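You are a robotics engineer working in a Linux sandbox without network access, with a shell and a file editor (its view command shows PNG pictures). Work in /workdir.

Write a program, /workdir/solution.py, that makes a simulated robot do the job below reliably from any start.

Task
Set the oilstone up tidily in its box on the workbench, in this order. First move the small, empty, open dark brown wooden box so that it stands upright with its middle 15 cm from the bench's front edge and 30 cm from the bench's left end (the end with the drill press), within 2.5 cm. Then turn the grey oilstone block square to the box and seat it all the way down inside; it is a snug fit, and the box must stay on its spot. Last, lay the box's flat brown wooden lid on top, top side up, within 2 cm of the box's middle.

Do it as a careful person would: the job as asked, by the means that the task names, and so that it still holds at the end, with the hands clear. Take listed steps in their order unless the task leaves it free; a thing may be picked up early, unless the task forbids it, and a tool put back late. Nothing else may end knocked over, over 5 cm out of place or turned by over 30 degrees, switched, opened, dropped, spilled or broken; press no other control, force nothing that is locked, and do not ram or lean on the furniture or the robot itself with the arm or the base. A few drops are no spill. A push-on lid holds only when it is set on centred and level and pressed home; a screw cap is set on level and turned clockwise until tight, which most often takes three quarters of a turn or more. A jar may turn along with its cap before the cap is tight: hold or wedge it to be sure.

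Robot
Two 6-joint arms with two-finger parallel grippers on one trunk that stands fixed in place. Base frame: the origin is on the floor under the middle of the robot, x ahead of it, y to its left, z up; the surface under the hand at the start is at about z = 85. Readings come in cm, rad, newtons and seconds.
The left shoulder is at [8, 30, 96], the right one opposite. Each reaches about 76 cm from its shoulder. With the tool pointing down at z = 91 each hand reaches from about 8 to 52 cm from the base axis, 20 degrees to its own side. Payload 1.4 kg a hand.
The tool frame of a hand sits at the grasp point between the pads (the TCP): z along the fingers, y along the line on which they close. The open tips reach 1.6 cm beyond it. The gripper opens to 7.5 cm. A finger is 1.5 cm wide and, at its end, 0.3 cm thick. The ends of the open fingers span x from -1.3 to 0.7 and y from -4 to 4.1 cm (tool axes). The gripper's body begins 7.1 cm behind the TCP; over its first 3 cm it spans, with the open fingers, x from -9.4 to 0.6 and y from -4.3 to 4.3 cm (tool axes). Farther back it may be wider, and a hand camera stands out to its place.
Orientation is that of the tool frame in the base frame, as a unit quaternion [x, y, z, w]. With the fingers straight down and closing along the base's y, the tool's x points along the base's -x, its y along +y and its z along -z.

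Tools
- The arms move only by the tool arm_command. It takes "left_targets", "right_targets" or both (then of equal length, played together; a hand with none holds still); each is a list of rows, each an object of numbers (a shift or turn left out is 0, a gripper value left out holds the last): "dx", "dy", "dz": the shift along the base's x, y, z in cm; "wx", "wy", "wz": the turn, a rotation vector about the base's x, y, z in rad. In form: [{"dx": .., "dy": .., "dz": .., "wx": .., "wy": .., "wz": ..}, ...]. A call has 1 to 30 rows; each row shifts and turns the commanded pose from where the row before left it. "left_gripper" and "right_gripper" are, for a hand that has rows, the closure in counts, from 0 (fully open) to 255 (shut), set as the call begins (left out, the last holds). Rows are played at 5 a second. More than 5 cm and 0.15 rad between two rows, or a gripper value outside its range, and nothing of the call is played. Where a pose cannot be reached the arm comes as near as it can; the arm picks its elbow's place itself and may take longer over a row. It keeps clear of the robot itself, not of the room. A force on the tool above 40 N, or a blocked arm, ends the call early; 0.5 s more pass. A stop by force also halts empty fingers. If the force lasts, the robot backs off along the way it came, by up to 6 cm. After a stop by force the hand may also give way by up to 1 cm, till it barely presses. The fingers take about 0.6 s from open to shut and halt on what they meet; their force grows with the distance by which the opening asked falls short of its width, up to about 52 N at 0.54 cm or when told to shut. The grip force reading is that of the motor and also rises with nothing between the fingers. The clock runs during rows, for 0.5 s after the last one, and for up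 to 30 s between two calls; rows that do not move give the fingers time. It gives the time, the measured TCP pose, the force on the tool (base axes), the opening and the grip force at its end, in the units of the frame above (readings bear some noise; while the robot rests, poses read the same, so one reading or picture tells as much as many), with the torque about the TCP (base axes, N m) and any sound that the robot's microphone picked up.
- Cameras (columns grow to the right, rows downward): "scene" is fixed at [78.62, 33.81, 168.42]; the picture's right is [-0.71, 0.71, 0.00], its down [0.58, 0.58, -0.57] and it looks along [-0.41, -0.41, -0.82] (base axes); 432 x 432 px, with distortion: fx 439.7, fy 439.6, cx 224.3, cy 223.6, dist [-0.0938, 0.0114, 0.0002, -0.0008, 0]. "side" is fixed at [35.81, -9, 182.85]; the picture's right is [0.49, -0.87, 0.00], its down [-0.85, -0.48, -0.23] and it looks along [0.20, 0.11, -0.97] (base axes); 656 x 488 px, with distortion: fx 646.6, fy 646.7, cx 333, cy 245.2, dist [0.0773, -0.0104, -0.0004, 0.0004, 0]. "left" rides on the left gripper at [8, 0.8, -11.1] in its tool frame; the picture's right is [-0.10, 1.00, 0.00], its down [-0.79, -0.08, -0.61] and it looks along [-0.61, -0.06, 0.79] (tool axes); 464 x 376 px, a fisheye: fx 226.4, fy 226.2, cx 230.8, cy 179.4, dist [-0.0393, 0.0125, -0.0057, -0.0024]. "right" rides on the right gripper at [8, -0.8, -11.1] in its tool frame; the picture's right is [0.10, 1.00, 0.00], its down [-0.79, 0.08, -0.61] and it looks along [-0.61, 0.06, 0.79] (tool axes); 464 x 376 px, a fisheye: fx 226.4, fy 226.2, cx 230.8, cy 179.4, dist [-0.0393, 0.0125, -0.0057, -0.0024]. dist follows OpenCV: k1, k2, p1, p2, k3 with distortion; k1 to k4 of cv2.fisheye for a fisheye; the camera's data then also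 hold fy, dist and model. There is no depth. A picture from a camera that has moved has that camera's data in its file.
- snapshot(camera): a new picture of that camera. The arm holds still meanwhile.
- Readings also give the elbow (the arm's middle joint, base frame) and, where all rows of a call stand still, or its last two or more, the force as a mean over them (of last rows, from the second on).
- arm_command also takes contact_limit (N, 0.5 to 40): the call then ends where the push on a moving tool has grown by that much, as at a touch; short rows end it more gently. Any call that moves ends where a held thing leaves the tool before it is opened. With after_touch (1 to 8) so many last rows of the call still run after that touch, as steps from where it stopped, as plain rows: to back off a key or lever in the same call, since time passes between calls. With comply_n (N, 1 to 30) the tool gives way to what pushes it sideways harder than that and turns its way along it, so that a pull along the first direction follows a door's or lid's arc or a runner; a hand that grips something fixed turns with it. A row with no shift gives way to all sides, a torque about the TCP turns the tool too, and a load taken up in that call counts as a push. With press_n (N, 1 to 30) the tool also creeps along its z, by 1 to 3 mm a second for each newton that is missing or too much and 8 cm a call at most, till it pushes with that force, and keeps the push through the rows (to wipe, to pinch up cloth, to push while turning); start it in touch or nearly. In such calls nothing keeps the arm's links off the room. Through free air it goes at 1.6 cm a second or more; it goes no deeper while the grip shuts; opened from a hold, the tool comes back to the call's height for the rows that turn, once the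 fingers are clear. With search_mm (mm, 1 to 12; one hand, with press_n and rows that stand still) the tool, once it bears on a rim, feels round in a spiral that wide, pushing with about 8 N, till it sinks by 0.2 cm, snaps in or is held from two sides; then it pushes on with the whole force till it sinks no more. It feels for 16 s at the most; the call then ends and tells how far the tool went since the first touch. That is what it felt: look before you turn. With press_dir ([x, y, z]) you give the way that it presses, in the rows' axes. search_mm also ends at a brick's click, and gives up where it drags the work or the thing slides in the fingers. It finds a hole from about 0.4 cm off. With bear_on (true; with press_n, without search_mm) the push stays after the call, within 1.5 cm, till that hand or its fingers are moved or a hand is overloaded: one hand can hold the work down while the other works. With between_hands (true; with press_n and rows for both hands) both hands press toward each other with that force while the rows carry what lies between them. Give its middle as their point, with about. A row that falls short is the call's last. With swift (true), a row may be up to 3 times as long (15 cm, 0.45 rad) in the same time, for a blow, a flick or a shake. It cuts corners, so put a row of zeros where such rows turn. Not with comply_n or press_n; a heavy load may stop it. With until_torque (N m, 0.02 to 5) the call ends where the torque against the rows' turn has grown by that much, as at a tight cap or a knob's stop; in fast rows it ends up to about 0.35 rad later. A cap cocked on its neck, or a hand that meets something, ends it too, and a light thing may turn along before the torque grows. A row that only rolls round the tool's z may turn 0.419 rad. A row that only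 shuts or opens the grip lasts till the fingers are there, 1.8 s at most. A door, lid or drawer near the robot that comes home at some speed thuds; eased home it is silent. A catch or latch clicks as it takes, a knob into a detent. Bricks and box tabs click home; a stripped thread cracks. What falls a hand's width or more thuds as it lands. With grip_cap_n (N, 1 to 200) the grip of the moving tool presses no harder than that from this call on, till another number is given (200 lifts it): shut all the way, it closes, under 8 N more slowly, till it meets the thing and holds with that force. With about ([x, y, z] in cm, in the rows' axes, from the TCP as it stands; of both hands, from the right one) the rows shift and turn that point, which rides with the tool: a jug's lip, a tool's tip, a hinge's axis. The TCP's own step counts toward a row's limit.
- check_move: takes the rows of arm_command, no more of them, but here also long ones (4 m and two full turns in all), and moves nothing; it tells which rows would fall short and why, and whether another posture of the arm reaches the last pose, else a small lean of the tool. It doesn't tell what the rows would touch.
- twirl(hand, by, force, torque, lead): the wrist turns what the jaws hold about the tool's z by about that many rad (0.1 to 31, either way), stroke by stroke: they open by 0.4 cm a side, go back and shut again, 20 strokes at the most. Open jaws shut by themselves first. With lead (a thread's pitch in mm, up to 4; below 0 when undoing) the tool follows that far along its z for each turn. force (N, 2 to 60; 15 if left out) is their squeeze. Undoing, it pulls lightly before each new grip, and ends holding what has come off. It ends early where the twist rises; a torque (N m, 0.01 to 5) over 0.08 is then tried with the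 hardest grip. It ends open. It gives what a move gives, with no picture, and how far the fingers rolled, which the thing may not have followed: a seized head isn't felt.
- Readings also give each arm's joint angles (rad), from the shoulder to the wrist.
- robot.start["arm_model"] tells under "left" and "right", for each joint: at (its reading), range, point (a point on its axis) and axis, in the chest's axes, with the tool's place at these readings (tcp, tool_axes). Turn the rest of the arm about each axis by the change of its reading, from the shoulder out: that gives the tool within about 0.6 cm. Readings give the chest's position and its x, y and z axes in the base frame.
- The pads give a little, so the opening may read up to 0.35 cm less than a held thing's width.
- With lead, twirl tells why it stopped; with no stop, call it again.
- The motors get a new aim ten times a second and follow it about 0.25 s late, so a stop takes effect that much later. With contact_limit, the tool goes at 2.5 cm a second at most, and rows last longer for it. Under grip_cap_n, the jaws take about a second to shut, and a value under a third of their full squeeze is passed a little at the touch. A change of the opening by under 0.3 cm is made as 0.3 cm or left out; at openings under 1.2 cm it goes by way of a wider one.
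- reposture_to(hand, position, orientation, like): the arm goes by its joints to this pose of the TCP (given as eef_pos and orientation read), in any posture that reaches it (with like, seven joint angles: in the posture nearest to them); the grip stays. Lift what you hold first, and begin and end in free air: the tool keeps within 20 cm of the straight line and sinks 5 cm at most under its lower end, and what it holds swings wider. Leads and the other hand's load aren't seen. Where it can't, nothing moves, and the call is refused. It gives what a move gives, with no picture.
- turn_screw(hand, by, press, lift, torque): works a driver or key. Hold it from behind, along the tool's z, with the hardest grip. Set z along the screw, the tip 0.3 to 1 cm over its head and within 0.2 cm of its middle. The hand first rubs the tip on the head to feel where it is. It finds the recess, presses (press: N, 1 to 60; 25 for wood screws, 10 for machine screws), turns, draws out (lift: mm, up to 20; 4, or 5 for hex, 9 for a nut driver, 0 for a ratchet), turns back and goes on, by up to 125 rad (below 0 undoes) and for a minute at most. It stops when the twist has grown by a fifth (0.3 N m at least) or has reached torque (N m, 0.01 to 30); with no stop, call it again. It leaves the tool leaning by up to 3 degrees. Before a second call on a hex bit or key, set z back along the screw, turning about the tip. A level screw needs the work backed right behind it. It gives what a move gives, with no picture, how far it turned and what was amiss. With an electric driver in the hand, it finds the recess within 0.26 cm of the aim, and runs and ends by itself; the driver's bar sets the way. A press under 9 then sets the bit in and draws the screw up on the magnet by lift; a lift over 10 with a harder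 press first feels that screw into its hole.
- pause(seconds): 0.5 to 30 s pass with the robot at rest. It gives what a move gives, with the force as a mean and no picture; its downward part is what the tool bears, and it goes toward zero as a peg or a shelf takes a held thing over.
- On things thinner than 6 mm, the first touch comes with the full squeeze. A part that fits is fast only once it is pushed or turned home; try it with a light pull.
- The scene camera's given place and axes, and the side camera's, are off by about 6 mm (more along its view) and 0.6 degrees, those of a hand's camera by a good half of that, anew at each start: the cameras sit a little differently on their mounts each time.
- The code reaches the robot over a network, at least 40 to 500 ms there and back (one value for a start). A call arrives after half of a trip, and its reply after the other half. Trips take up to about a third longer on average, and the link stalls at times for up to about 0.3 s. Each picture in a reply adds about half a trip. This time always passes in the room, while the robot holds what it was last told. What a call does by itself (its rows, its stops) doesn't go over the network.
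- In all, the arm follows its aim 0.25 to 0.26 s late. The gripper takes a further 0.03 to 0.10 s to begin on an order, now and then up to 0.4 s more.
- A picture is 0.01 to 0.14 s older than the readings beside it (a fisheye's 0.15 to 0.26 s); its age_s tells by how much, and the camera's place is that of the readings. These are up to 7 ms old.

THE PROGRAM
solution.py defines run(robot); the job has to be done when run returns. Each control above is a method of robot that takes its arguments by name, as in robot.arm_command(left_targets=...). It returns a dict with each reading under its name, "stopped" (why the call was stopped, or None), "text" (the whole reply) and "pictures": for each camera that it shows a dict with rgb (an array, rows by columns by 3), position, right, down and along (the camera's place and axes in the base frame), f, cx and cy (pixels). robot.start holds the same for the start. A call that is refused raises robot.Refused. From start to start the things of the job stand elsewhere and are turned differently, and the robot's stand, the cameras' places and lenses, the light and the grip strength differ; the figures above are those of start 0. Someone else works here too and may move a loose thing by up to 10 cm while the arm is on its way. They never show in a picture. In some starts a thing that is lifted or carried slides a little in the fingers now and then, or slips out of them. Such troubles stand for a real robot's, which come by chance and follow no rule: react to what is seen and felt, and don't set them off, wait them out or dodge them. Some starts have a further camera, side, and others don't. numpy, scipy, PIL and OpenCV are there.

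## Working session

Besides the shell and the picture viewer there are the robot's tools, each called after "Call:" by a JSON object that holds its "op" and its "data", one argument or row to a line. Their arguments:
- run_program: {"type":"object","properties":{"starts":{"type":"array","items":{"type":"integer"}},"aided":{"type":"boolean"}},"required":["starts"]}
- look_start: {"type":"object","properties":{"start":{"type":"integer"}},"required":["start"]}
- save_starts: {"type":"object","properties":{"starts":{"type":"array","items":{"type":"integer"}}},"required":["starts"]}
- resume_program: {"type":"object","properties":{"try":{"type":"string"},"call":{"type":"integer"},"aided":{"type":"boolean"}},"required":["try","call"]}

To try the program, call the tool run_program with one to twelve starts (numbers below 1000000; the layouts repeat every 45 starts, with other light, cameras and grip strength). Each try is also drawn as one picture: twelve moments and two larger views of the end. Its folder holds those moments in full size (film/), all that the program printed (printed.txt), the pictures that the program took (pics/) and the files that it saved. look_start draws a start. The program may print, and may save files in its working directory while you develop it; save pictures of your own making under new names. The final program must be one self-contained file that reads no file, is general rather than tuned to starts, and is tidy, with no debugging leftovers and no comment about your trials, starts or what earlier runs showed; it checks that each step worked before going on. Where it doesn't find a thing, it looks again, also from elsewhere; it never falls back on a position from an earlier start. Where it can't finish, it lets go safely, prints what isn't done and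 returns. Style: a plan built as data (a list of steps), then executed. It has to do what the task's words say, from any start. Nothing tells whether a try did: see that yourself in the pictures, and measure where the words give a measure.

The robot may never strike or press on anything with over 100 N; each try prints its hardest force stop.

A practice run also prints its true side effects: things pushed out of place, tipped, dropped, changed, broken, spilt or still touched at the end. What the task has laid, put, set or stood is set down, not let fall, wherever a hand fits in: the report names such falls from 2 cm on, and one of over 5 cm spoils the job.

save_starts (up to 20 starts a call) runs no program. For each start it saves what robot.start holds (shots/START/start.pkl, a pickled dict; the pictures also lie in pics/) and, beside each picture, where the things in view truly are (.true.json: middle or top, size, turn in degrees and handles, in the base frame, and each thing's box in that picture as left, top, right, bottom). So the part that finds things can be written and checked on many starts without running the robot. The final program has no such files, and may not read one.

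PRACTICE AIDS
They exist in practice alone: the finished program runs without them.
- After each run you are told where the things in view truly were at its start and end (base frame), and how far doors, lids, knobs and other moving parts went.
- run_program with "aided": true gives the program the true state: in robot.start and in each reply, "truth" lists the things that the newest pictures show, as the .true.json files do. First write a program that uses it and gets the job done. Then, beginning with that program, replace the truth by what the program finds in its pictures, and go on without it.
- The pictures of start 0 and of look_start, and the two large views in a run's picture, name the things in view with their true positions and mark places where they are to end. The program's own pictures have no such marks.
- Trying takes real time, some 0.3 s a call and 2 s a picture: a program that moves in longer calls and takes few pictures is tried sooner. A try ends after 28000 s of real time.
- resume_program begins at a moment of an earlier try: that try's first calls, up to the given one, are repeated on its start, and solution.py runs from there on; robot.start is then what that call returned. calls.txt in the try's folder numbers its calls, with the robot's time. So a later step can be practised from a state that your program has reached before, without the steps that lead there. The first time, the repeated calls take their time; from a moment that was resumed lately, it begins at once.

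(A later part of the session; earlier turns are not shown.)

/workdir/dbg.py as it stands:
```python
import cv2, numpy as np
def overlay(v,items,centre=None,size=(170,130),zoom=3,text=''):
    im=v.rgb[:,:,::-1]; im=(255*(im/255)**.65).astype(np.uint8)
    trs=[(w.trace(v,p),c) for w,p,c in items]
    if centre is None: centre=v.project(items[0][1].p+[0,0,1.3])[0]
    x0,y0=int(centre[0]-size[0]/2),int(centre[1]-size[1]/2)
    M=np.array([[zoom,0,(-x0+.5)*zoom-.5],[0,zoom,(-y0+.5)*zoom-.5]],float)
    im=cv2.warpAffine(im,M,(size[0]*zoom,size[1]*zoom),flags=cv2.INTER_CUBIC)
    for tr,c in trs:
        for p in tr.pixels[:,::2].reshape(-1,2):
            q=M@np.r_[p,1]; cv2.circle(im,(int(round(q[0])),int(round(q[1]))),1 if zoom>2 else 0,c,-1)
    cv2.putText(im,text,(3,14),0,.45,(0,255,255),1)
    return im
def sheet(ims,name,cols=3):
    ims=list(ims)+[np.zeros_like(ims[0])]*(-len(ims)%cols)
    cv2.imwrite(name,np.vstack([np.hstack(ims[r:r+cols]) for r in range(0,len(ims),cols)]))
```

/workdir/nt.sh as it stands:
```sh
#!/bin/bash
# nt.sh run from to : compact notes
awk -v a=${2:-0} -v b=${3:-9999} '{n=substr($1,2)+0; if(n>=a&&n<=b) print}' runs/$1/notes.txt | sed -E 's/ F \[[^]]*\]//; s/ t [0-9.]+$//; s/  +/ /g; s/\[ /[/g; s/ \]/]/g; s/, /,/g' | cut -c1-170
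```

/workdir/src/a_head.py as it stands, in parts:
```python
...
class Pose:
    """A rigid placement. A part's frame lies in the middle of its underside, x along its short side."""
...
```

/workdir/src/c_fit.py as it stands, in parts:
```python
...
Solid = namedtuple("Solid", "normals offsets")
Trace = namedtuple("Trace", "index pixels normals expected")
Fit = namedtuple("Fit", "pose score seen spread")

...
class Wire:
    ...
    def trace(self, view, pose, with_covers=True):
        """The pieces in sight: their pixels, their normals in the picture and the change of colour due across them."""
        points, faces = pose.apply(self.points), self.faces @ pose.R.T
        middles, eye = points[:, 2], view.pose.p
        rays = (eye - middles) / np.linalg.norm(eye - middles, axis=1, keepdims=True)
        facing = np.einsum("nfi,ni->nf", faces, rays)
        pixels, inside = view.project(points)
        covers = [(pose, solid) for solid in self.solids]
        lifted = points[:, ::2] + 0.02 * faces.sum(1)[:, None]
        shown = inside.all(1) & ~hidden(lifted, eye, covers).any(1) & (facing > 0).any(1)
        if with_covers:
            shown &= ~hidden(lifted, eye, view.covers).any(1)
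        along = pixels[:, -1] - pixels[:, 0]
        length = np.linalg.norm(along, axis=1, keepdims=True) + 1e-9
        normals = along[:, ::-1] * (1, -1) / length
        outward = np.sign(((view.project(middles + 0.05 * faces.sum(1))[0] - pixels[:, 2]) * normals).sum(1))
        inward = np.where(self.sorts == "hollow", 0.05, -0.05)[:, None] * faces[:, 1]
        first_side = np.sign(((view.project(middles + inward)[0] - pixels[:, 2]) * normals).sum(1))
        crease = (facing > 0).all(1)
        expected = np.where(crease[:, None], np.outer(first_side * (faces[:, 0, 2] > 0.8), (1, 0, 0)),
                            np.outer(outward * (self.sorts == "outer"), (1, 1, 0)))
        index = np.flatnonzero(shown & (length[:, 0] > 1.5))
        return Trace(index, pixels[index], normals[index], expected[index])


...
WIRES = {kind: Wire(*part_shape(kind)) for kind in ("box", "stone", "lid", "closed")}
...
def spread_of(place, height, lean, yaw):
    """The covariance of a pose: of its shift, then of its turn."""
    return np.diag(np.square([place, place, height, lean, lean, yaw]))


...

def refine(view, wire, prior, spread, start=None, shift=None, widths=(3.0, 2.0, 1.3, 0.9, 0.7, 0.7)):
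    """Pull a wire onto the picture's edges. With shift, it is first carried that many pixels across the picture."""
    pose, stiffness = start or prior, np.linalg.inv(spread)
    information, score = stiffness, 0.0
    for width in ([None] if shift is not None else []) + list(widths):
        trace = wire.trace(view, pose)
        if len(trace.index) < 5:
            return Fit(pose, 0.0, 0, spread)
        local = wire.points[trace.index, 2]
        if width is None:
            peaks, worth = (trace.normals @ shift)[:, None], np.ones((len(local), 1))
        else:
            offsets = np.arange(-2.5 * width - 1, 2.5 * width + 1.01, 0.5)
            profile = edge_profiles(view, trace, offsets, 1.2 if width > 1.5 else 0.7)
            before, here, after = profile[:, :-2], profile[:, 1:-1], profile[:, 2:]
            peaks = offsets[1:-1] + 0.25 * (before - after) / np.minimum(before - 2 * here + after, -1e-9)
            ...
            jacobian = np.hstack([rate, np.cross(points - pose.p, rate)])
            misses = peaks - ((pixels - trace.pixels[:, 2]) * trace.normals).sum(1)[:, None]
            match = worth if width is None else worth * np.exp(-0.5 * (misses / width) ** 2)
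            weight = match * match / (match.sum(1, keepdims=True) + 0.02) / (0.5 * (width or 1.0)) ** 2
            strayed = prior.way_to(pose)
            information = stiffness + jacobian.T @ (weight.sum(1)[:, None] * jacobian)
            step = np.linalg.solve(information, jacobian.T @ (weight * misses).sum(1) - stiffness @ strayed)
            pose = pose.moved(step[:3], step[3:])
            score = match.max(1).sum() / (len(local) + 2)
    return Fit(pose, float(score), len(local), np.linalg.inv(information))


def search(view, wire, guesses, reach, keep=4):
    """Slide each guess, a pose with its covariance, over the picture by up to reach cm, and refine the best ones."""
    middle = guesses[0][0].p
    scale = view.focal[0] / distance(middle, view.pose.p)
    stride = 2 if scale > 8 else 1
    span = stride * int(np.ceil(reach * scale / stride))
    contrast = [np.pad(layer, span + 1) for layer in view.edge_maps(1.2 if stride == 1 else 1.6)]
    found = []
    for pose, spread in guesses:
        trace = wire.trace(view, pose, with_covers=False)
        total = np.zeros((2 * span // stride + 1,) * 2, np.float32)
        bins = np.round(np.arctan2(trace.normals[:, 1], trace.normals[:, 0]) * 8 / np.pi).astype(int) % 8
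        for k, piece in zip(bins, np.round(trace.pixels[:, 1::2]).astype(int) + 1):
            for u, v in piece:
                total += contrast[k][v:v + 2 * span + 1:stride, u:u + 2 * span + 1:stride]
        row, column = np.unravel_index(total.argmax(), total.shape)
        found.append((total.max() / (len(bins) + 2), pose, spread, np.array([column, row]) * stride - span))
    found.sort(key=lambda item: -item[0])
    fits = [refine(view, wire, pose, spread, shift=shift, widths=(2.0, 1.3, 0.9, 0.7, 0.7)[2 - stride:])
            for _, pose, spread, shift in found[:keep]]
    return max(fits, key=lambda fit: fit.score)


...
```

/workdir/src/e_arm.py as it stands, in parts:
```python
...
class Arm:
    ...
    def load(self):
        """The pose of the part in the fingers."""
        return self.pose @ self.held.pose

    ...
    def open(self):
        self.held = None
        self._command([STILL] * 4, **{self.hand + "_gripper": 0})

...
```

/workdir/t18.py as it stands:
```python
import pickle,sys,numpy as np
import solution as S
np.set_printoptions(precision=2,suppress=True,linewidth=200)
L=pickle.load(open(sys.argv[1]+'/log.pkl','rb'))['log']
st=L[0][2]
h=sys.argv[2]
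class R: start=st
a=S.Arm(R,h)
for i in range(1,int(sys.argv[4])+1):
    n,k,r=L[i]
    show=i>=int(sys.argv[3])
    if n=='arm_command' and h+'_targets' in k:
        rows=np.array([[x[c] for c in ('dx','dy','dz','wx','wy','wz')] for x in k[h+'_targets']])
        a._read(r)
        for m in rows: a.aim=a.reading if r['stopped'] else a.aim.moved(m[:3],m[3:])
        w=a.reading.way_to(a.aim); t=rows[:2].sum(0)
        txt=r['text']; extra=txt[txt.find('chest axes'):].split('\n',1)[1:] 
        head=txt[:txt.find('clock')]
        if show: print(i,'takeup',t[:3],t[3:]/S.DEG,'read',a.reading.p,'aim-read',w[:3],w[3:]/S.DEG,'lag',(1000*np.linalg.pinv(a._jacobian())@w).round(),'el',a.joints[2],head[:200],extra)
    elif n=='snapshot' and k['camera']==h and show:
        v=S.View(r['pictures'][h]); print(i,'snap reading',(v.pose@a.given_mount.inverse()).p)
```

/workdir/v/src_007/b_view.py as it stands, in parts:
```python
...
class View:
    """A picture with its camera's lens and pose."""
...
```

```bash
cd /workdir && python3 t18.py runs/010_start24 right 58 160 | awk '{print}' | sed -E 's/takeup \[[^]]*\] \[[^]]*\] //; s/  +/ /g' | grep -v "snap reading" | cut -c1-200; ./nt.sh 010_start24 58 100
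```

```text
59 read [46.95 12.62 96.24] aim-read [ 0.18 0.24 -0.31] [-0.14 -0.25 0.14] lag [ 1. 13. -8. -9. 2. -5.] el 1.274 []
61 read [48.67 14.27 92.55] aim-read [ 0.38 0.1 -0.22] [ 0.12 -0.16 0.17] lag [ -5. 13. -11. -8. -6. -6.] el 1.246 []
63 read [49.99 14.18 90.9 ] aim-read [ 0.33 0.32 -0.24] [0.3 0.07 0.05] lag [ -2. 20. -26. 3. -5. 2.] el 1.227 []
65 read [51.12 15.06 88.9 ] aim-read [ 0.22 0.07 -0.26] [ 0.12 -0.14 0.18] lag [ -3. 10. -5. -10. -5. -4.] el 1.166 []
66 read [50.95 14.84 88.56] aim-read [ 0.19 -0. 1.01] [ 0.7 -0.49 0.23] lag [ -4. -17. 0. 1. -7. -4.] el 1.19 []
67 read [50.98 14.84 88.57] aim-read [ 0.16 -0. 1. ] [ 0.63 -0.35 0.07] lag [ -3. -16. -4. 8. -5. -1.] el 1.194 []
68 read [50.03 14.11 89.28] aim-read [0.53 0.8 3.04] [ 3.11 -2.91 -0.28] lag [ 4. -36. -10. -27. 9. 3.] el 1.189 []
69 read [50.56 14.65 90.99] aim-read [0.5 0.77 3.12] [ 3.06 -2.99 -0.02] lag [ 4. -35. -12. -28. 6. -2.] el 1.178 []
71 read [55.9 9.15 91.44] aim-read [0.61 0.56 2.97] [ 2.55 -3.11 0.42] lag [ -1. -34. -10. -27. -7. -4.] el 1.239 []
73 read [55.73 9.08 92.36] aim-read [0.65 0.52 3.21] [ 2.56 -3.11 0.4 ] lag [ -2. -35. -19. -17. -8. -4.] el 1.211 []
74 read [58.79 3.34 95.44] aim-read [0.61 0.28 0.84] [ 1.38 -1.17 0.31] lag [ -5. 7. -25. -11. -15. 2.] el 1.025 []
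75 read [58.81 3.12 92.78] aim-read [0.58 0.21 0.79] [ 1.24 -1.59 0.51] lag [ -5. -2. -6. -26. -14. -5.] el 1.025 []
77 read [60.22 3.01 92.06] aim-read [0.83 0.2 1.05] [ 1.2 -2.03 0.24] lag [ -5. 3. -21. -22. -8. -5.] el 0.967 []
79 read [60.33 3.04 91.14] aim-read [0.86 0.1 0.92] [ 0.89 -1.66 0.05] lag [ -6. 9. -34. -7. -5. -5.] el 0.944 []
80 read [61.77 2.75 91.01] aim-read [0.69 0.21 0.85] [ 1.09 -1.32 0.63] lag [ -6. 13. -40. -1. -17. -7.] el 0.826 []
81 read [61.88 2.96 90.43] aim-read [0.45 0.23 1.9 ] [ 1.13 -2.3 0.06] lag [ 0. -25. -1. -18. 0. -2.] el 0.887 []
82 read [61.46 2.88 90.06] aim-read [0.13 0.19 1.45] [ 0.52 -2.01 -0.11] lag [ 5. -26. 14. -22. 11. -5.] el 1.204 []
83 read [60.08 2.54 90.02] aim-read [-0.17 0.28 1.04] [ 0.17 -0.64 0.21] lag [ 6. -19. -1. 9. 4. -1.] el 1.333 []
84 read [60.09 2.54 89.92] aim-read [ 0.02 0.4 -0.27] [ 0.23 -0.51 0.28] lag [ 6. 9. 3. -21. 1. -1.] el 1.335 []
85 read [60.15 2.63 89.92] aim-read [-0.04 0.31 -0.67] [ 0.03 -0.2 0.24] lag [ 5. 13. 7. -24. 1. -1.] el 1.339 []
86 read [60.18 2.6 90.03] aim-read [0.33 0.37 1.05] [ 0.78 -1.31 0.39] lag [ 1. -6. -13. -8. -5. -3.] el 1.337 []
87 read [60.27 2.65 90.19] aim-read [0.24 0.32 0.89] [ 0.69 -1.18 0.23] lag [ 2. -7. -7. -10. -2. -1.] el 1.335 []
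88 read [60.28 2.66 93.7 ] aim-read [-0. 0.15 1.57] [ 0.49 -1.06 0.24] lag [ 2. -22. -9. 12. -1. -3.] el 1.293 []
89 read [58.58 1.43 97.91] aim-read [-0.4 -0.26 0.57] [-0.17 0.09 0.15] lag [ -1. -22. 11. 14. -2. -3.] el 1.36 []
90 read [57.81 1.09 96.18] aim-read [ 0.06 0.05 -0.55] [-0.29 0.6 0.45] lag [-2. 14. -9. 7. -9. -4.] el 1.318 []
92 read [ 21.25 -33. 100.96] aim-read [-0.35 -0.18 -0.18] [ 0.02 0.06 -0.27] lag [-13. -12. 16. -3. -0. -8.] el 1.944 []
99 read [57.6 0.28 95.52] aim-read [ 0.2 0.54 -0.41] [ 0.16 -0.42 1.06] lag [ 4. 18. -7. -17. -11. -10.] el 1.325 []
101 read [57.39 0.14 97.42] aim-read [-0.24 0.3 0.54] [ 0.15 -0.42 0.95] lag [ 4. -10. -1. 3. -9. -8.] el 1.312 []
102 read [ 21.17 -33.11 100.08] aim-read [-0.22 -0.22 0.18] [0.15 0.32 0.2 ] lag [-14. -1. -6. 12. -2. -17.] el 1.984 []
109 read [57.81 0.14 95.23] aim-read [ 0.04 0.63 -0.12] [0.11 0. 1. ] lag [ 6. 15. -20. 4. -10. -5.] el 1.328 []
111 read [55.21 -1.02 98.72] aim-read [-0.12 0.22 -0.34] [-0.16 0.48 0.59] lag [ 3. 11. -11. 8. -6. -5.] el 0.675 []
113 read [56.05 -0.4 96.54] aim-read [-0.02 0.12 -0.42] [-0.19 0.29 0.08] lag [ 2. 8. -0. -2. 1. 0.] el 0.644 []
115 read [56.55 -0.08 94.49] aim-read [-0.07 0.16 0.13] [ 0.36 -0.23 0.14] lag [ 2. -9. 15. -12. -3. 2.] el 0.749 []
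116 read [56.67 -0.14 93.71] aim-read [-0.08 0.04 -1.01] [-0.01 1.16 0.16] lag [ -2. 17. 2. -1. -11. 2.] el 0.766 []
118 read [58.21 0.79 90.45] aim-read [-0.09 -0.12 -0.41] [0.12 0.81 0.74] lag [ -5. 12. -12. 11. -17. -10.] el 0.363 []
119 read [58.04 0.59 90.43] aim-read [0.23 0.12 1.25] [ 1.21 -1.12 0.38] lag [ -3. -24. 9. -12. -13. -4.] el 0.396 []
120 read [58.41 0.77 91.59] aim-read [ 0.05 -0.03 0.64] [ 0.4 -0.34 -0.28] lag [ -1. -4. -14. 10. -1. 5.] el 0.429 []
121 read [58.16 0.78 90.97] aim-read [-0. -0.13 -0.39] [-0.31 0.44 -0.15] lag [ -1. 15. -18. 12. 1. 1.] el 0.386 []
122 read [58.18 0.67 90.25] aim-read [-0.02 -0.02 0.33] [ 0.26 0.09 -0. ] lag [ -1. 7. -27. 19. -5. 1.] el 0.4 []
123 read [58.17 0.73 89.98] aim-read [-0.01 0.01 0.44] [ 0.38 -0.04 0.3 ] lag [ -2. -0. -16. 12. -9. -3.] el 0.421 []
124 read [58.11 0.73 89.98] aim-read [0.05 0.01 0.44] [ 0.27 -0.31 0.11] lag [-1. -5. -5. 3. -3. -2.] el 0.424 []
125 read [57.42 0.24 90.48] aim-read [0.21 0.14 2.03] [ 0.52 -0.85 0.34] lag [ -0. 112. -302. 173. -4. -5.] el 0.368 []
126 read [57.67 0.39 92.54] aim-read [0.25 0.19 2.47] [ 0.46 -0.53 0.56] lag [ -1. 3062. -6352. 3278. -8. -8.] el 0.251 []
127 read [55.76 -0.89 96.72] aim-read [0.57 0.25 3.17] [ 1.2 -1.39 0.36] lag [ -4. 73. -253. 149. -11. -5.] el 0.614 []
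128 read [58.92 1.18 97.63] aim-read [0.25 0.76 3.41] [ 1.14 -1.79 0.41] lag [ 9. 3. -117. 77. 0. 2.] el 0.993 []
129 read [58.58 1.59 96.59] aim-read [0.21 0.55 1.88] [ 0.15 -0.11 0.28] lag [ 6. 27. -119. 89. -0. 2.] el 0.984 []
131 read [ 20.78 -33.48 99.63] aim-read [0.04 0.35 2.42] [ 0.35 -0.63 0.29] lag [ 12. -2. -97. 89. -8. 7.] el 2.0 []
140 read [57.99 0.08 94.74] aim-read [0.57 0.91 2.36] [ 0.89 -0.91 1.01] lag [ 5. 8. -94. 64. -14. -2.] el 1.346 []
142 read [56.58 -0.27 96.39] aim-read [0. 0.35 2.63] [-3.2 3.75 -0.23] lag [ 11. 759. -1643. 969. 20. 4.] el 0.4 []
143 read [56.55 -0.33 96.53] aim-read [-0.55 -0.15 3.41] [-6.46 7.68 -1.4 ] lag [ 14. 2140. -4507. 2540. 45. 15.] el 0.33 []
145 read [56.74 -0.2 94.5 ] aim-read [-0.11 -0.23 4.82] [-6.08 5.55 -0.52] lag [ 12. 317. -841. 662. 49. -11.] el 0.714 []
147 read [57.71 -0.3 93.93] aim-read [-0.18 -0.15 4.75] [-5.81 5.69 -1.64] lag [ 15. 183. -585. 538. 59. 7.] el 0.901 []
149 read [58.55 0.24 91.05] aim-read [-0.54 -0.08 2.91] [-6.98 7.49 -0.96] lag [ 18. 162. -499. 511. 55. -3.] el 0.97 []
150 read [58.55 0.23 90.75] aim-read [-0.54 -0.07 3.21] [-6.7 7.3 -1.22] lag [ 19. 155. -496. 509. 56. 3.] el 0.97 []
151 read [60.07 1.49 90.02] aim-read [-1.86 -0.72 0.57] [-8.25 11.67 -0.99] lag [ 16. 41. -273. 480. 42. -2.] el 1.271 []
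152 read [59.27 1.27 88.95] aim-read [-1.06 -0.5 1.64] [-7.72 9.14 -1.08] lag [ 16. 45. -289. 450. 52. -10.] el 1.281 []
153 read [58.2 0.58 89.81] aim-read [-0.23 -0.03 5.27] [-5.79 5.64 -1.21] lag [ 17. 18. -335. 453. 55. -6.] el 1.281 []
154 read [55.64 -0.75 92.76] aim-read [-0.68 -0.49 4.26] [-6.44 6.47 -0.91] lag [ 14. 27. -315. 442. 52. -14.] el 1.375 []
155 read [57.14 0.07 95.94] aim-read [-0.65 0.03 4.46] [-5.1 6.6 -1.29] lag [ 18. -10. -279. 432. 46. 2.] el 1.504 []
157 read [56.83 0.04 97.33] aim-read [-0.75 -0.18 4.24] [-5.48 7.18 -1.41] lag [ 17. -3. -290. 448. 46. 1.] el 1.504 []
158 read [ 20.24 -33.55 98.8 ] aim-read [-0.6 -0.26 3.7 ] [-1.53 9.37 0.15] lag [ 29. 129. -204. 231. 56. 28.] el 2.044 []
[58] snap side box:[60.6,2.8,86.3],-147,t0 stone:[51.5,14.5,86.3],-157,t0 lid:[65.9,-34.3,85.5],30,t0
[58] REPORT side front None corner None stone [52. 14.3] 22 0.83; box [61.1 2.5] 34 0.77; lid [61.2 2.5] 33 0.62; box [65.8 -34.] 30 0.46; lid [66.4 -34.6] 30 0.78; stone
[58] SURVEY spot [60.01 2.63] box: [60.56 2.81 85.] y34.0 l0.0 stone: [51.48 14.46 85.] y22.3 l0.0 lid: [65.87 -34.23 85.] y30.3 l0.0
[58] PICK stone right cost 11.8 tilt 55 twist 22 slack 5.6 -> twist 3 slack 2.2 [60.77 2.77 88.39] y34.0 l11.3
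[59] cmd r [26.14 46.2 -4.81] [10.9 -53.8 20.8] -> [46.95,12.62,96.24] op 7.5 
[59] miss [0.15 0.04 -0.4] [-0.6 0.4 0.2]
[60] snap right box:[60.6,2.8,86.3],-147,t0 stone:[51.5,14.5,86.3],-157,t0 lid:[65.9,-34.3,85.5],30,t0
[60] SIGHT right stone sc 0.85 n 24 d [0.19 0.89 0.93] rot [0.9 -2. 0.4] off [0.16 -0.72 -0.74] slant [-0.9 2. 0.]
[61] cmd r [1.84 1.54 -3.59] [0.3 -1.6 0.7] -> [48.67,14.27,92.55] op 7.5 
[61] miss [0.12 -0.15 0.03] [0.1 -0.1 -0.2]
[62] snap right box:[60.6,2.8,86.3],-147,t0 stone:[51.5,14.5,86.3],-157,t0 lid:[65.9,-34.3,85.5],30,t0
[62] SIGHT right stone sc 0.84 n 24 d [0.23 -0.17 0.08] rot [-0. -0. -0.5] off [-0.07 -0.55 -0.81] slant [-0.9 2. 0.]
[63] cmd r [1.25 0.11 -1.62] [0.1 -0.1 -0.7] -> [49.99,14.18,90.9] op 7.5 
[63] miss [-0.05 0.18 -0.05] [0.1 0.2 -0.1]
[64] snap right box:[60.6,2.8,86.3],-147,t0 stone:[51.5,14.5,86.3],-157,t0 lid:[65.9,-34.3,85.5],30,t0
[64] SIGHT right stone sc 0.77 n 24 d [0.01 -0. 0.] rot [-0.1 0.2 0.8] off [-0.09 -0.56 -0.82] slant [-0.8 1.8 0.]
[65] cmd r [0.88 0.59 -2.16] [0. 0.4 0.8] -> [51.12,15.06,88.9] op 7.5 
[66] cmd r [-0.23 -0.33 -0.24] [-0.4 0.1 0.] -> [50.95,14.84,88.56] op 7.5 
[66] miss [-0.06 -0.11 0.1] [-0.2 0.3 0.]
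[67] cmd r [0. 0. 0.] [0. 0. 0.] 255 -> [50.98,14.84,88.57] op 5.14 
[68] cmd r [-0.46 -0.2 2.5] [0. -0. 0.] -> [50.03,14.11,89.28] op 5.14 
[69] cmd r [0.49 0.53 1.79] [2.2 -2.2 -0.1] -> [50.56,14.65,90.99] op 5.14 
[69] miss [-0.04 -0.01 0.08] [0.3 0.1 0.]
[70] snap right box:[60.6,2.8,86.3],-147,t0 stone:[51.1,14.2,88.7],-157,t0 lid:[65.9,-34.3,85.5],30,t0
[70] LOAD stone sc 0.69 n 12 d [-0.17 0.03 -0.25] rot [-0. 0.5 0.3] at [50.94 14.31 87.6] y23.0 l0.5
[71] cmd r [5.44 -5.39 0.79] [-0.2 -0.6 11.] -> [55.9,9.15,91.44] op 5.14 
[72] snap right box:[60.6,2.8,86.3],-147,t0 stone:[56.2,9.0,89.2],-146,t1 lid:[65.9,-34.3,85.5],30,t0
[72] LOAD stone sc 0.65 n 12 d [0. 0. 0.] rot [0. 0. 0.] at [56.22 8.89 88.06] y33.7 l1.4
[72] SIGHT right box sc 0.51 n 52 d [0.12 -0.2 0.19] rot [0.3 0.3 0.2] off [-0.23 -0.32 -1.07] slant [-1.1 1.5 -0.]
[73] cmd r [0. 0. 1.28] [-0. 0. -0.] -> [55.73,9.08,92.36] op 5.14 
[73] miss [0.21 0.04 0.28] [0.4 -0.6 0.]
[74] cmd r [3.11 -5.96 0.79] [2.3 9.5 0.7] -> [58.79,3.34,95.44] op 5.14 
[75] cmd r [0.05 -0.22 -2.29] [-1.3 1.5 0.7] -> [58.81,3.12,92.78] op 5.14 
[75] miss [0.03 -0. 0.37] [0.2 -0.4 -0.]
[76] snap right box:[60.6,2.8,86.3],-147,t0 stone:[58.7,3.1,90.9],-146,t12 lid:[65.9,-34.3,85.5],30,t0
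[76] LOAD stone sc 0.61 n 12 d [0. 0. 0.] rot [0. 0. 0.] at [58.51 3.16 89.19] y34.3 l11.6
[76] SIGHT right box sc 0.54 n 40 d [0.33 0.02 -0.51] rot [-0.8 -0.9 -0.1] off [-0.45 -0.44 -0.52] slant [-0.3 2.4 0.]
[77] cmd r [1.35 -0.07 -0.84] [-0.6 -1.2 -0.2] -> [60.22,3.01,92.06] op 5.14 
[77] miss [-0.05 0.01 -0.16] [0.1 0.3 0.2]
[78] snap right box:[60.6,2.8,86.3],-147,t0 stone:[60.2,3.0,90.1],-146,t11 lid:[65.9,-34.3,85.5],30,t0
[78] LOAD stone sc 0.60 n 12 d [0. 0. 0.] rot [0. 0. 0.] at [59.71 2.93 88.97] y34.0 l11.1
[78] SIGHT right box sc 0.61 n 34 d [-0.06 -0.07 0.01] rot [-0.6 0.6 -0.3] off [-0.46 -0.44 -0.54] slant [0.2 1.8 0.]
[79] cmd r [0.24 -0.01 -0.95] [-0.5 0.8 -0.2] -> [60.33,3.04,91.14] op 5.14 
[79] miss [0.12 -0.07 -0.11] [-0.1 0.1 -0.1]
[80] cmd r [1.37 -0.32 -0.21] [-0.1 0.1 -0.1] -> [61.77,2.75,91.01] op 5.14 
[81] cmd r [-0.08 -0.03 -0.86] [-0.4 -1.2 0.1] -> [61.88,2.96,90.43] op 5.14 
[82] cmd r [-0.73 -0.13 -0.82] [-2.2 -9.2 -0.6] -> [61.46,2.88,90.06] op 5.14 
[83] cmd r [-1.67 -0.28 -0.45] [-0.5 0.3 -0.5] -> [60.08,2.54,90.02] op 5.14 
[83] LOWER gap 0.67
[84] cmd r [0. 0. -0.4] [0. 0. 0.] -> [60.09,2.54,89.92] op 5.14 
[85] cmd r [-0.01 0. -0.4] [0. 0. 0.] -> [60.15,2.63,89.92] op 5.14 
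[85] LOWERED [0.07 0.09 -0.1] load [60.19 2.52 86.92] y33.2 l1.8
[86] cmd r [0.2 0.01 0.92] [0.4 -0.6 0.] -> [60.18,2.6,90.03] op 5.14 
[87] cmd r [0. 0. 0.] [0. 0. 0.] 0 -> [60.27,2.65,90.19] op 7.46 
[88] cmd r [-0.42 -0.27 3.] [0. -0. -0.] -> [60.28,2.66,93.7] op 7.46 
[88] miss [-0.43 -0.28 -0.51] [-0.7 1. 0.]
[89] cmd r [-2.09 -1.37 3.5] [0. 0. -0.] -> [58.58,1.43,97.91] op 7.46 
[90] cmd r [-0.66 -0.28 -2.12] [-2.4 4.7 0.7] -> [57.81,1.09,96.18] op 7.46 
[90] miss [0.11 0.06 -0.39] [0.1 0.2 -0.]
[91] snap right box:[60.7,2.2,86.3],-148,t0 stone:[60.8,2.3,86.8],-147,t0 lid:[65.9,-34.3,85.5],30,t0
[91] SIGHT right walls sc 0.79 n 14 d [0.23 -0.43 -0.08] rot [-3.1 3.9 -1.5] off [-1.41 -0.57 -0.78] slant [3.3 -2.1 0.1]
[91] NEAR stone [-2.74 0.14 0.36] y0.1 l20.7 ok False lastsc 0.54 cpu 1.1
[91] PICK stone left cost 53.8 tilt 53 twist 30 slack 2.6 -> twist 3 slack 17.9 [51.54 8.68 85.] y67.5 l0.0
[92] cmd r [-36.87 -34.04 3.88] [-15.5 55.1 -31.8] -> [21.25,-33.0,100.96] op 7.46 
[92] miss [-0.25 0. -0.96] [0.2 0.5 -0.1]
[93] cmd l [35.29 -27.59 -4.45] [-42. -34.1 -45.3] -> [56.66,5.93,96.36] op 7.46 
[93] miss [-0.46 -0.21 -0.27] [0.2 0.4 -0.6]
[94] snap left box:[60.7,2.2,86.3],-148,t0 stone:[60.8,2.3,86.8],-147,t0 lid:[65.9,-34.3,85.5],30,t0
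[94] SIGHT left stone sc 0.48 n 24 d [1.38 2.88 1.37] rot [3.2 -8.1 -0.5] off [-0.02 -2.29 -1.25] slant [-3.4 7.9 -0.4]
[95] cmd l [0.61 0.41 -3.03] [3.4 -7.7 -1.2] -> [57.27,6.28,93.19] op 7.46 
[95] miss [0.04 0.05 0.14] [0.1 -0.1 0.2]
[96] snap left box:[60.7,2.2,86.3],-148,t0 stone:[60.8,2.3,86.8],-147,t0 lid:[65.9,-34.3,85.5],30,t0
[96] SIGHT left stone sc 0.37 n 14 d [0.46 0.42 -0.59] rot [-0.1 -0.7 1.7] off [-0.02 -2.29 -1.25] slant [-3.4 7.9 -0.4]
[96] SETBACK the stone is not where it was
[97] cmd l [-1.44 0.73 4.05] [0. -0. -0.] -> [55.67,7.11,97.02] op 7.46 
[97] miss [0.22 -0.1 0.23] [-0.3 -0.4 0.2]
[98] cmd l [-34.67 25.89 2.98] [36.3 39.5 49.5] -> [21.4,33.24,100.74] op 7.46 
[98] miss [-0.4 -0.24 -0.74] [-0.3 0.9 0.6]
[99] cmd r [36.21 33.72 -5.72] [16.4 -52.8 31.4] -> [57.6,0.28,95.52] op 7.46 
[99] miss [-0.14 0.44 -0.28] [-0.2 -0.5 0.7]
[100] snap right box:[60.7,2.2,86.3],-148,t0 stone:[60.8,2.3,86.8],-147,t0 lid:[65.9,-34.3,85.5],30,t0
[100] SIGHT right walls sc 0.80 n 14 d [0.76 0.36 0.46] rot [-3. 3.5 0.9] off [-1.35 -0.88 -0.83] slant [3. -3.5 0.]
[100] NEAR stone [-3.15 -0.48 0.12] y89.6 l27.8 ok False lastsc 0.60 cpu 1.0
[100] PICK stone left cost 38.1 tilt 60 twist 28 slack 4.1 -> twist 3 slack 19.9 [51.54 8.68 85.] y157.5 l0.0
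```

```bash
cd /workdir && cat ev.py && python3 ev.py runs/010_start24 91 100 110 156
```

```text
# ev.py run_folder call call ... : overlay of logged fits
import sys,pickle,glob
from dbg import *
exec(''.join(open(f).read() for f in sorted(glob.glob('src/[a-f]_*.py'))))
D=pickle.load(open(sys.argv[1]+'/log.pkl','rb')); L=D['log']
calls=[int(a) for a in sys.argv[2:] if a.isdigit()] or [i for i,l in enumerate(L) if l[0]=='snapshot' and l[1]['camera'] in HANDS]
raw='raw' in sys.argv; ims=[]
for c in calls:
    pic=L[c][2]['pictures'][L[c][1]['camera']]; v=View(pic); evs=[e for e in D['ev'] if e[0]==c]; items=[]; cen=(230,230)
    if evs: v.pose=Pose(*evs[0][2])
    im=None
    for e in evs:
        items.append((WIRES[e[1]],Pose(*e[3]),{'stone':(0,255,0),'lid':(255,255,0)}.get(e[1],(0,200,255))))
    if evs:
        v.covers=[(Pose(*p),Solid(*s)) for p,s in evs[0][5]]; cen=np.mean([v.project(p.p+[0,0,1.3])[0] for _,p,_ in items],0)
    else: cen=(230,170)
    ims.append(overlay(v,[] if raw else items,centre=cen,size=(210,170),zoom=2 if len(calls)>6 else 3,text=f'{c} '+' '.join(f'{e[1]} {e[4]:.2f}' for e in evs)))
sheet(ims,'v/a.png',cols=3 if len(calls)>4 else 2)
```

View /workdir/v/a.png

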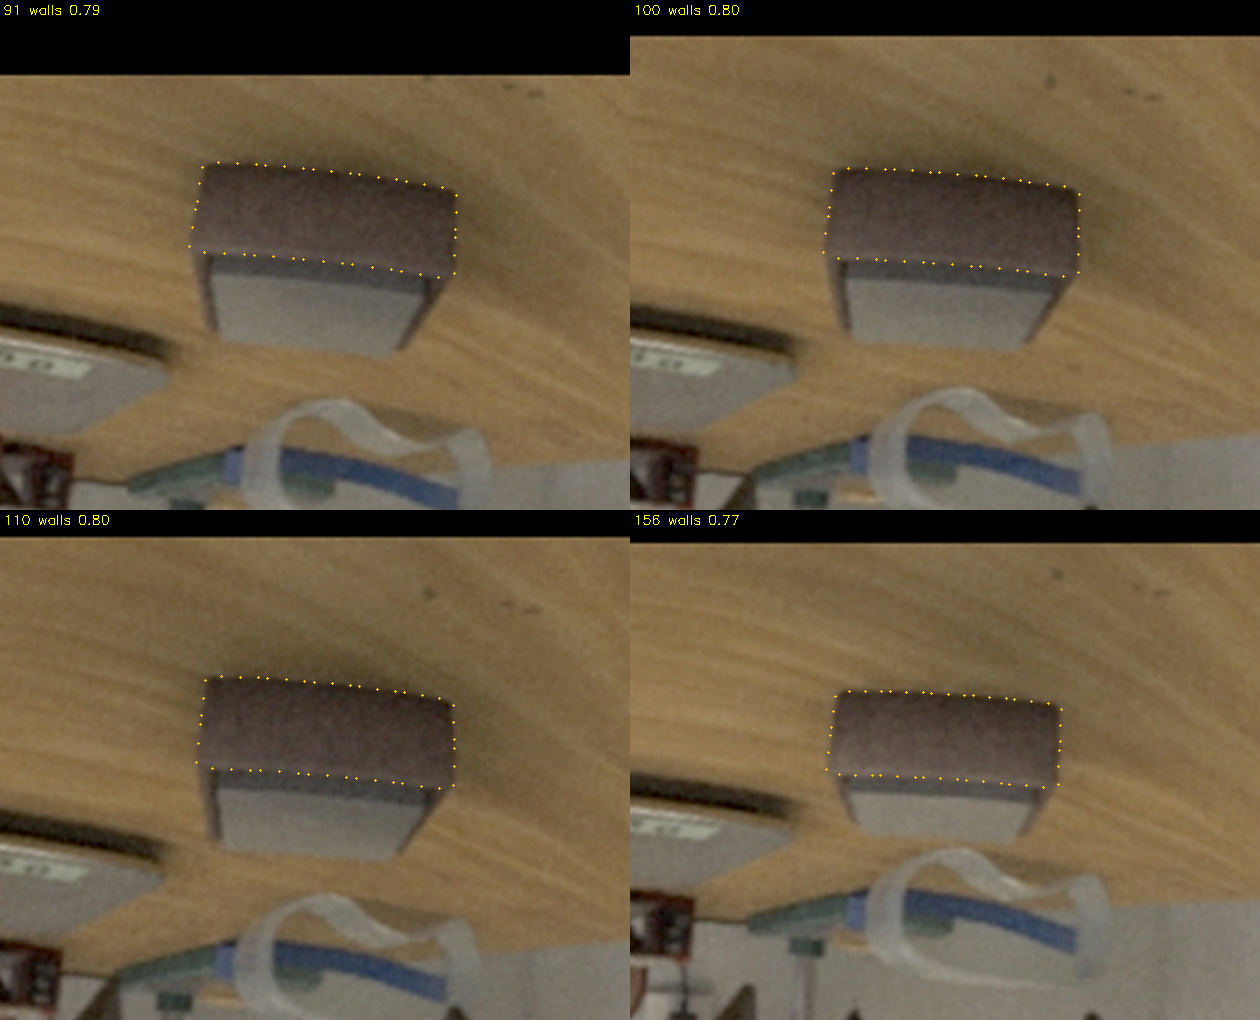

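```bash
cd /workdir && ls runs | grep -v mock | tr '\n' ' '; cat > t19.py <<'EOF'
import sys,pickle,glob,os
from dbg import *
exec(''.join(open(f).read() for f in sorted(glob.glob('src/[a-f]_*.py'))))
import collections
st=collections.defaultdict(list)
for d in sorted(glob.glob('runs/0*')):
    if not os.path.exists(d+'/notes.txt'): continue
    for l in open(d+'/notes.txt'):
        w=l.split()
        if len(w)>4 and w[1]=='SIGHT' and w[4]=='sc': st[w[3]].append((float(w[5]),d[5:]+w[0]))
        if len(w)>4 and w[1]=='LOAD' and w[3]=='sc': st['L'+w[2]].append((float(w[4]),d[5:]+w[0]))
for k,v in st.items():
    v.sort(); print(k,len(v),'median',v[len(v)//2][0],[f'{a} {b}' for a,b in v[:12]])
EOF
OMP_NUM_THREADS=1 python3 t19.py; python3 ev.py runs/010_start24 72 76 78 199
```

```text
003_start0 004_start1 004_start2 004_start3 005_start6 006_start12 006_start7 007_start0 007_start1 007_start2 007_start3 007_start4 007_start5 009_start10 009_start13 009_start24 009_start28 009_start4 009_start8 010_start13 010_start24 010_start4 010_start8 box 84 median 0.62 ['0.49 007_start2[60]', '0.51 007_start1[15]', '0.51 007_start2[10]', '0.51 010_start24[72]', '0.52 007_start2[16]', '0.52 010_start24[12]', '0.52 010_start8[13]', '0.53 005_start6[59]', '0.53 007_start5[12]', '0.54 005_start6[16]', '0.54 010_start24[76]', '0.56 006_start12[17]']
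Lbox 28 median 0.56 ['0.48 006_start12[25]', '0.49 007_start2[21]', '0.49 007_start2[25]', '0.49 007_start5[16]', '0.5 006_start7[17]', '0.51 006_start7[21]', '0.52 005_start6[22]', '0.53 007_start0[16]', '0.53 010_start24[20]', '0.54 005_start6[24]', '0.54 006_start12[22]', '0.54 010_start24[16]']
stone 65 median 0.81 ['0.09 010_start24[137]', '0.18 010_start4[39]', '0.21 010_start13[39]', '0.36 010_start24[106]', '0.37 010_start24[96]', '0.48 010_start24[94]', '0.49 010_start24[104]', '0.49 010_start24[133]', '0.56 010_start24[148]', '0.57 007_start1[69]', '0.57 007_start1[71]', '0.57 010_start24[144]']
Lstone 70 median 0.65 ['0.36 006_start7[77]', '0.42 006_start7[73]', '0.44 006_start7[71]', '0.47 005_start6[83]', '0.48 006_start12[70]', '0.48 010_start13[63]', '0.51 006_start12[75]', '0.55 006_start12[68]', '0.55 006_start7[49]', '0.55 010_start13[59]', '0.56 007_start2[60]', '0.57 006_start7[61]']
filled 34 median 0.72 ['0.24 010_start4[125]', '0.56 010_start24[168]', '0.57 007_start5[96]', '0.57 010_start13[130]', '0.6 010_start24[296]', '0.61 010_start24[300]', '0.63 010_start24[244]', '0.63 010_start8[128]', '0.64 010_start24[248]', '0.65 007_start3[139]', '0.65 007_start5[99]', '0.67 006_start12[101]']
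lid 46 median 0.75 ['0.43 010_start8[106]', '0.65 007_start1[128]', '0.67 007_start1[130]', '0.68 007_start3[102]', '0.68 010_start24[277]', '0.69 007_start2[84]', '0.69 007_start3[100]', '0.7 010_start13[86]', '0.7 010_start24[279]', '0.71 006_start7[91]', '0.71 010_start13[89]', '0.71 010_start24[191]']
Llid 50 median 0.69 ['0.47 010_start24[221]', '0.58 007_start2[97]', '0.58 010_start24[199]', '0.59 006_start12[99]', '0.59 007_start1[140]', '0.61 007_start1[136]', '0.61 007_start2[101]', '0.62 010_start24[208]', '0.63 010_start13[94]', '0.64 010_start13[123]', '0.64 010_start4[125]', '0.65 007_start3[143]']
closed 3 median 0.63 ['0.56 007_start2[111]', '0.63 007_start0[117]', '0.76 007_start3[153]']
walls 18 median 0.8 ['0.14 010_start24[234]', '0.25 010_start24[236]', '0.43 010_start24[231]', '0.77 010_start24[156]', '0.79 010_start13[140]', '0.79 010_start24[309]', '0.79 010_start24[91]', '0.8 010_start24[100]', '0.8 010_start24[110]', '0.8 010_start8[99]', '0.81 010_start24[141]', '0.82 010_start13[79]']
Lfilled 4 median 0.73 ['0.63 010_start24[175]', '0.65 010_start24[261]', '0.73 010_start24[173]', '0.77 010_start24[256]']
```

View /workdir/v/a.png

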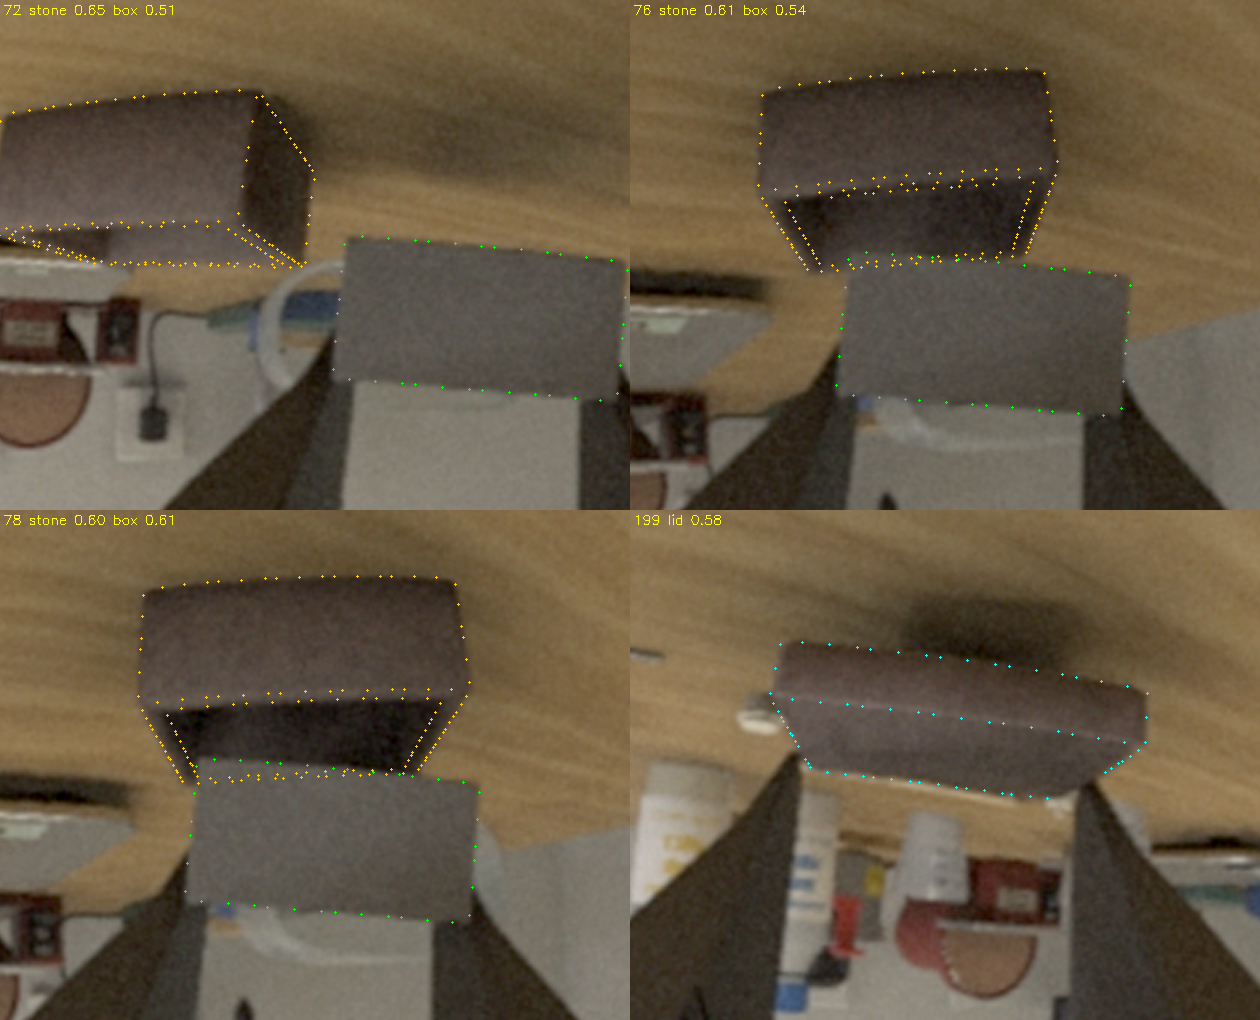

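```bash
cd /workdir && mkdir -p v/src_010 && cp src/* v/src_010/ && python3 - <<'EOF'
import re
def sub(f,a,b,cnt=1):
    s=open(f).read()
    assert s.count(a)>=1,(f,a)
    assert cnt!=1 or s.count(a)==1,(f,a,s.count(a))
    open(f,'w').write(s.replace(a,b))
f='src/c_fit.py'
sub(f,'''Trace = namedtuple("Trace", "index pixels normals expected")
Fit = namedtuple("Fit", "pose score seen spread")''','''Trace = namedtuple("Trace", "index pixels normals expected outline")
Fit = namedtuple("Fit", "pose spread score outline_score")''')
sub(f,'''        """The pieces in sight: their pixels, their normals in the picture and the change of colour due across them."""''',
'''        """The pieces in sight, with the change of colour due across each and whether it is part of the outline."""''')
sub(f,'''        return Trace(index, pixels[index], normals[index], expected[index])''',
'''        outline = ~crease & np.isin(self.sorts, ("outer", "rim"))
        return Trace(index, pixels[index], normals[index], expected[index], outline[index])''')
sub(f,'''def refine(view, wire, prior, spread, start=None, shift=None, widths=(3.0, 2.0, 1.3, 0.9, 0.7, 0.7)):''',
'''def refine(view, wire, prior, spread, shift=None, widths=(3.0, 2.0, 1.3, 0.9, 0.7, 0.7)):''')
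sub(f,'''    pose, stiffness = start or prior, np.linalg.inv(spread)
    information, score = stiffness, 0.0
''','''    pose, stiffness = prior, np.linalg.inv(spread)
''')
sub(f,'''            return Fit(pose, 0.0, 0, spread)''','''            return Fit(pose, spread, 0.0, 0.0)''')
sub(f,'''            score = match.max(1).sum() / (len(local) + 2)
    return Fit(pose, float(score), len(local), np.linalg.inv(information))''',
'''    scores = [matched.sum() / (len(matched) + 2) for matched in (match.max(1), match.max(1)[trace.outline])]
    return Fit(pose, np.linalg.inv(information), *scores)''')
sub(f,'''def search(view, wire, guesses, reach, keep=4):
    """Slide each guess, a pose with its covariance, over the picture by up to reach cm, and refine the best ones."""''',
'''def best_fits(view, wire, guesses, reach, keep):
    """Slide each guess, a pose with its covariance, over the picture by up to reach cm, and refine the best ones."""''')
sub(f,'''    fits = [refine(view, wire, pose, spread, shift=shift, widths=(2.0, 1.3, 0.9, 0.7, 0.7)[2 - stride:])
            for _, pose, spread, shift in found[:keep]]
    return max(fits, key=lambda fit: fit.score)
''','''    return [refine(view, wire, pose, spread, shift=shift, widths=(2.0, 1.3, 0.9, 0.7, 0.7)[2 - stride:])
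            for _, pose, spread, shift in found[:keep]]


def search(view, wire, guesses, reach, keep=4):
    return max(best_fits(view, wire, guesses, reach, keep), key=lambda fit: fit.score)
''')
EOF
cat > t20.py <<'EOF'
import sys,pickle,glob,os
from dbg import *
exec(''.join(open(f).read() for f in sorted(glob.glob('src/[a-f]_*.py'))))
import collections
st=collections.defaultdict(list)
for d in sorted(glob.glob(sys.argv[1])):
    if not os.path.exists(d+'/log.pkl'): continue
    D=pickle.load(open(d+'/log.pkl','rb')); L=D['log']
    sights={(int(l.split()[0][1:-1]),l.split()[3]) for l in open(d+'/notes.txt') if ' SIGHT ' in l}
    for e in D['ev']:
        if (e[0],e[1]) not in sights: continue
        v=View(L[e[0]][2]['pictures'][L[e[0]][1]['camera']]); v.pose=Pose(*e[2]); v.covers=[(Pose(*p),Solid(*s)) for p,s in e[5]]
        f=refine(v,WIRES[e[1]],Pose(*e[3]),spread_of(.05,.05,.002,.002),widths=(.7,))
        st[e[1]].append((round(float(f.outline_score),2),round(float(f.score),2),d[5:]+f'[{e[0]}]'))
for k,v in st.items():
    v.sort(); print(k,len(v),'median',v[len(v)//2][0],'; '.join(f'{a} {b} {c}' for a,b,c in v[:13]))
EOF
OMP_NUM_THREADS=1 python3 t20.py 'runs/0*'
```

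```text
Traceback (most recent call last):
  File "/workdir/t20.py", line 8, in <module>
    D=pickle.load(open(d+'/log.pkl','rb')); L=D['log']
                                              ~^^^^^^^
TypeError: list indices must be integers or slices, not str
```

```bash
cd /workdir && sed -i "s/D=pickle.load(open(d+'\/log.pkl','rb')); L=D\['log'\]/D=pickle.load(open(d+'\/log.pkl','rb'))\n    if not isinstance(D,dict): continue\n    L=D['log']/" t20.py && OMP_NUM_THREADS=1 python3 t20.py 'runs/0*'
```

```text
box 77 median 0.73 0.46 0.59 007_start2[8]; 0.51 0.51 007_start2[10]; 0.55 0.51 010_start24[72]; 0.57 0.52 010_start8[13]; 0.6 0.62 006_start7[49]; 0.61 0.63 010_start13[8]; 0.62 0.58 010_start13[12]; 0.64 0.49 007_start2[60]; 0.65 0.6 007_start3[27]; 0.66 0.61 007_start3[8]; 0.66 0.62 010_start24[8]; 0.66 0.69 007_start1[8]; 0.67 0.55 010_start8[10]
stone 62 median 0.79 0.1 0.09 010_start24[137]; 0.21 0.18 010_start4[39]; 0.22 0.21 010_start13[39]; 0.36 0.36 010_start24[106]; 0.37 0.37 010_start24[96]; 0.45 0.48 010_start24[94]; 0.47 0.5 010_start24[133]; 0.5 0.5 010_start24[104]; 0.5 0.55 010_start24[144]; 0.5 0.57 007_start1[69]; 0.5 0.58 007_start1[71]; 0.52 0.57 010_start24[148]; 0.54 0.58 010_start24[146]
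filled 34 median 0.74 0.08 0.23 010_start4[125]; 0.57 0.56 010_start24[168]; 0.58 0.6 010_start24[296]; 0.58 0.66 010_start24[165]; 0.59 0.63 010_start8[128]; 0.6 0.73 007_start0[98]; 0.62 0.57 007_start5[96]; 0.62 0.68 010_start13[127]; 0.63 0.65 007_start5[99]; 0.68 0.71 007_start5[73]; 0.69 0.57 010_start13[130]; 0.7 0.65 007_start3[139]; 0.71 0.66 007_start2[97]
lid 46 median 0.8 0.38 0.44 010_start8[106]; 0.59 0.65 007_start1[128]; 0.61 0.66 007_start1[130]; 0.63 0.68 007_start3[102]; 0.67 0.7 006_start7[91]; 0.7 0.69 007_start3[100]; 0.7 0.7 010_start13[86]; 0.71 0.68 010_start24[277]; 0.71 0.69 007_start2[84]; 0.72 0.71 010_start24[191]; 0.72 0.73 007_start1[126]; 0.72 0.73 007_start2[82]; 0.73 0.73 010_start13[84]
closed 3 median 0.64 0.61 0.57 007_start2[111]; 0.64 0.63 007_start0[117]; 0.72 0.76 007_start3[153]
walls 18 median 0.76 0.08 0.25 010_start24[236]; 0.09 0.14 010_start24[234]; 0.26 0.43 010_start24[231]; 0.73 0.77 010_start24[156]; 0.73 0.79 010_start13[140]; 0.74 0.79 010_start24[309]; 0.75 0.79 010_start24[110]; 0.75 0.79 010_start24[91]; 0.75 0.8 010_start24[130]; 0.76 0.8 010_start8[99]; 0.76 0.82 010_start13[79]; 0.76 0.82 010_start8[141]; 0.77 0.8 010_start24[100]
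```

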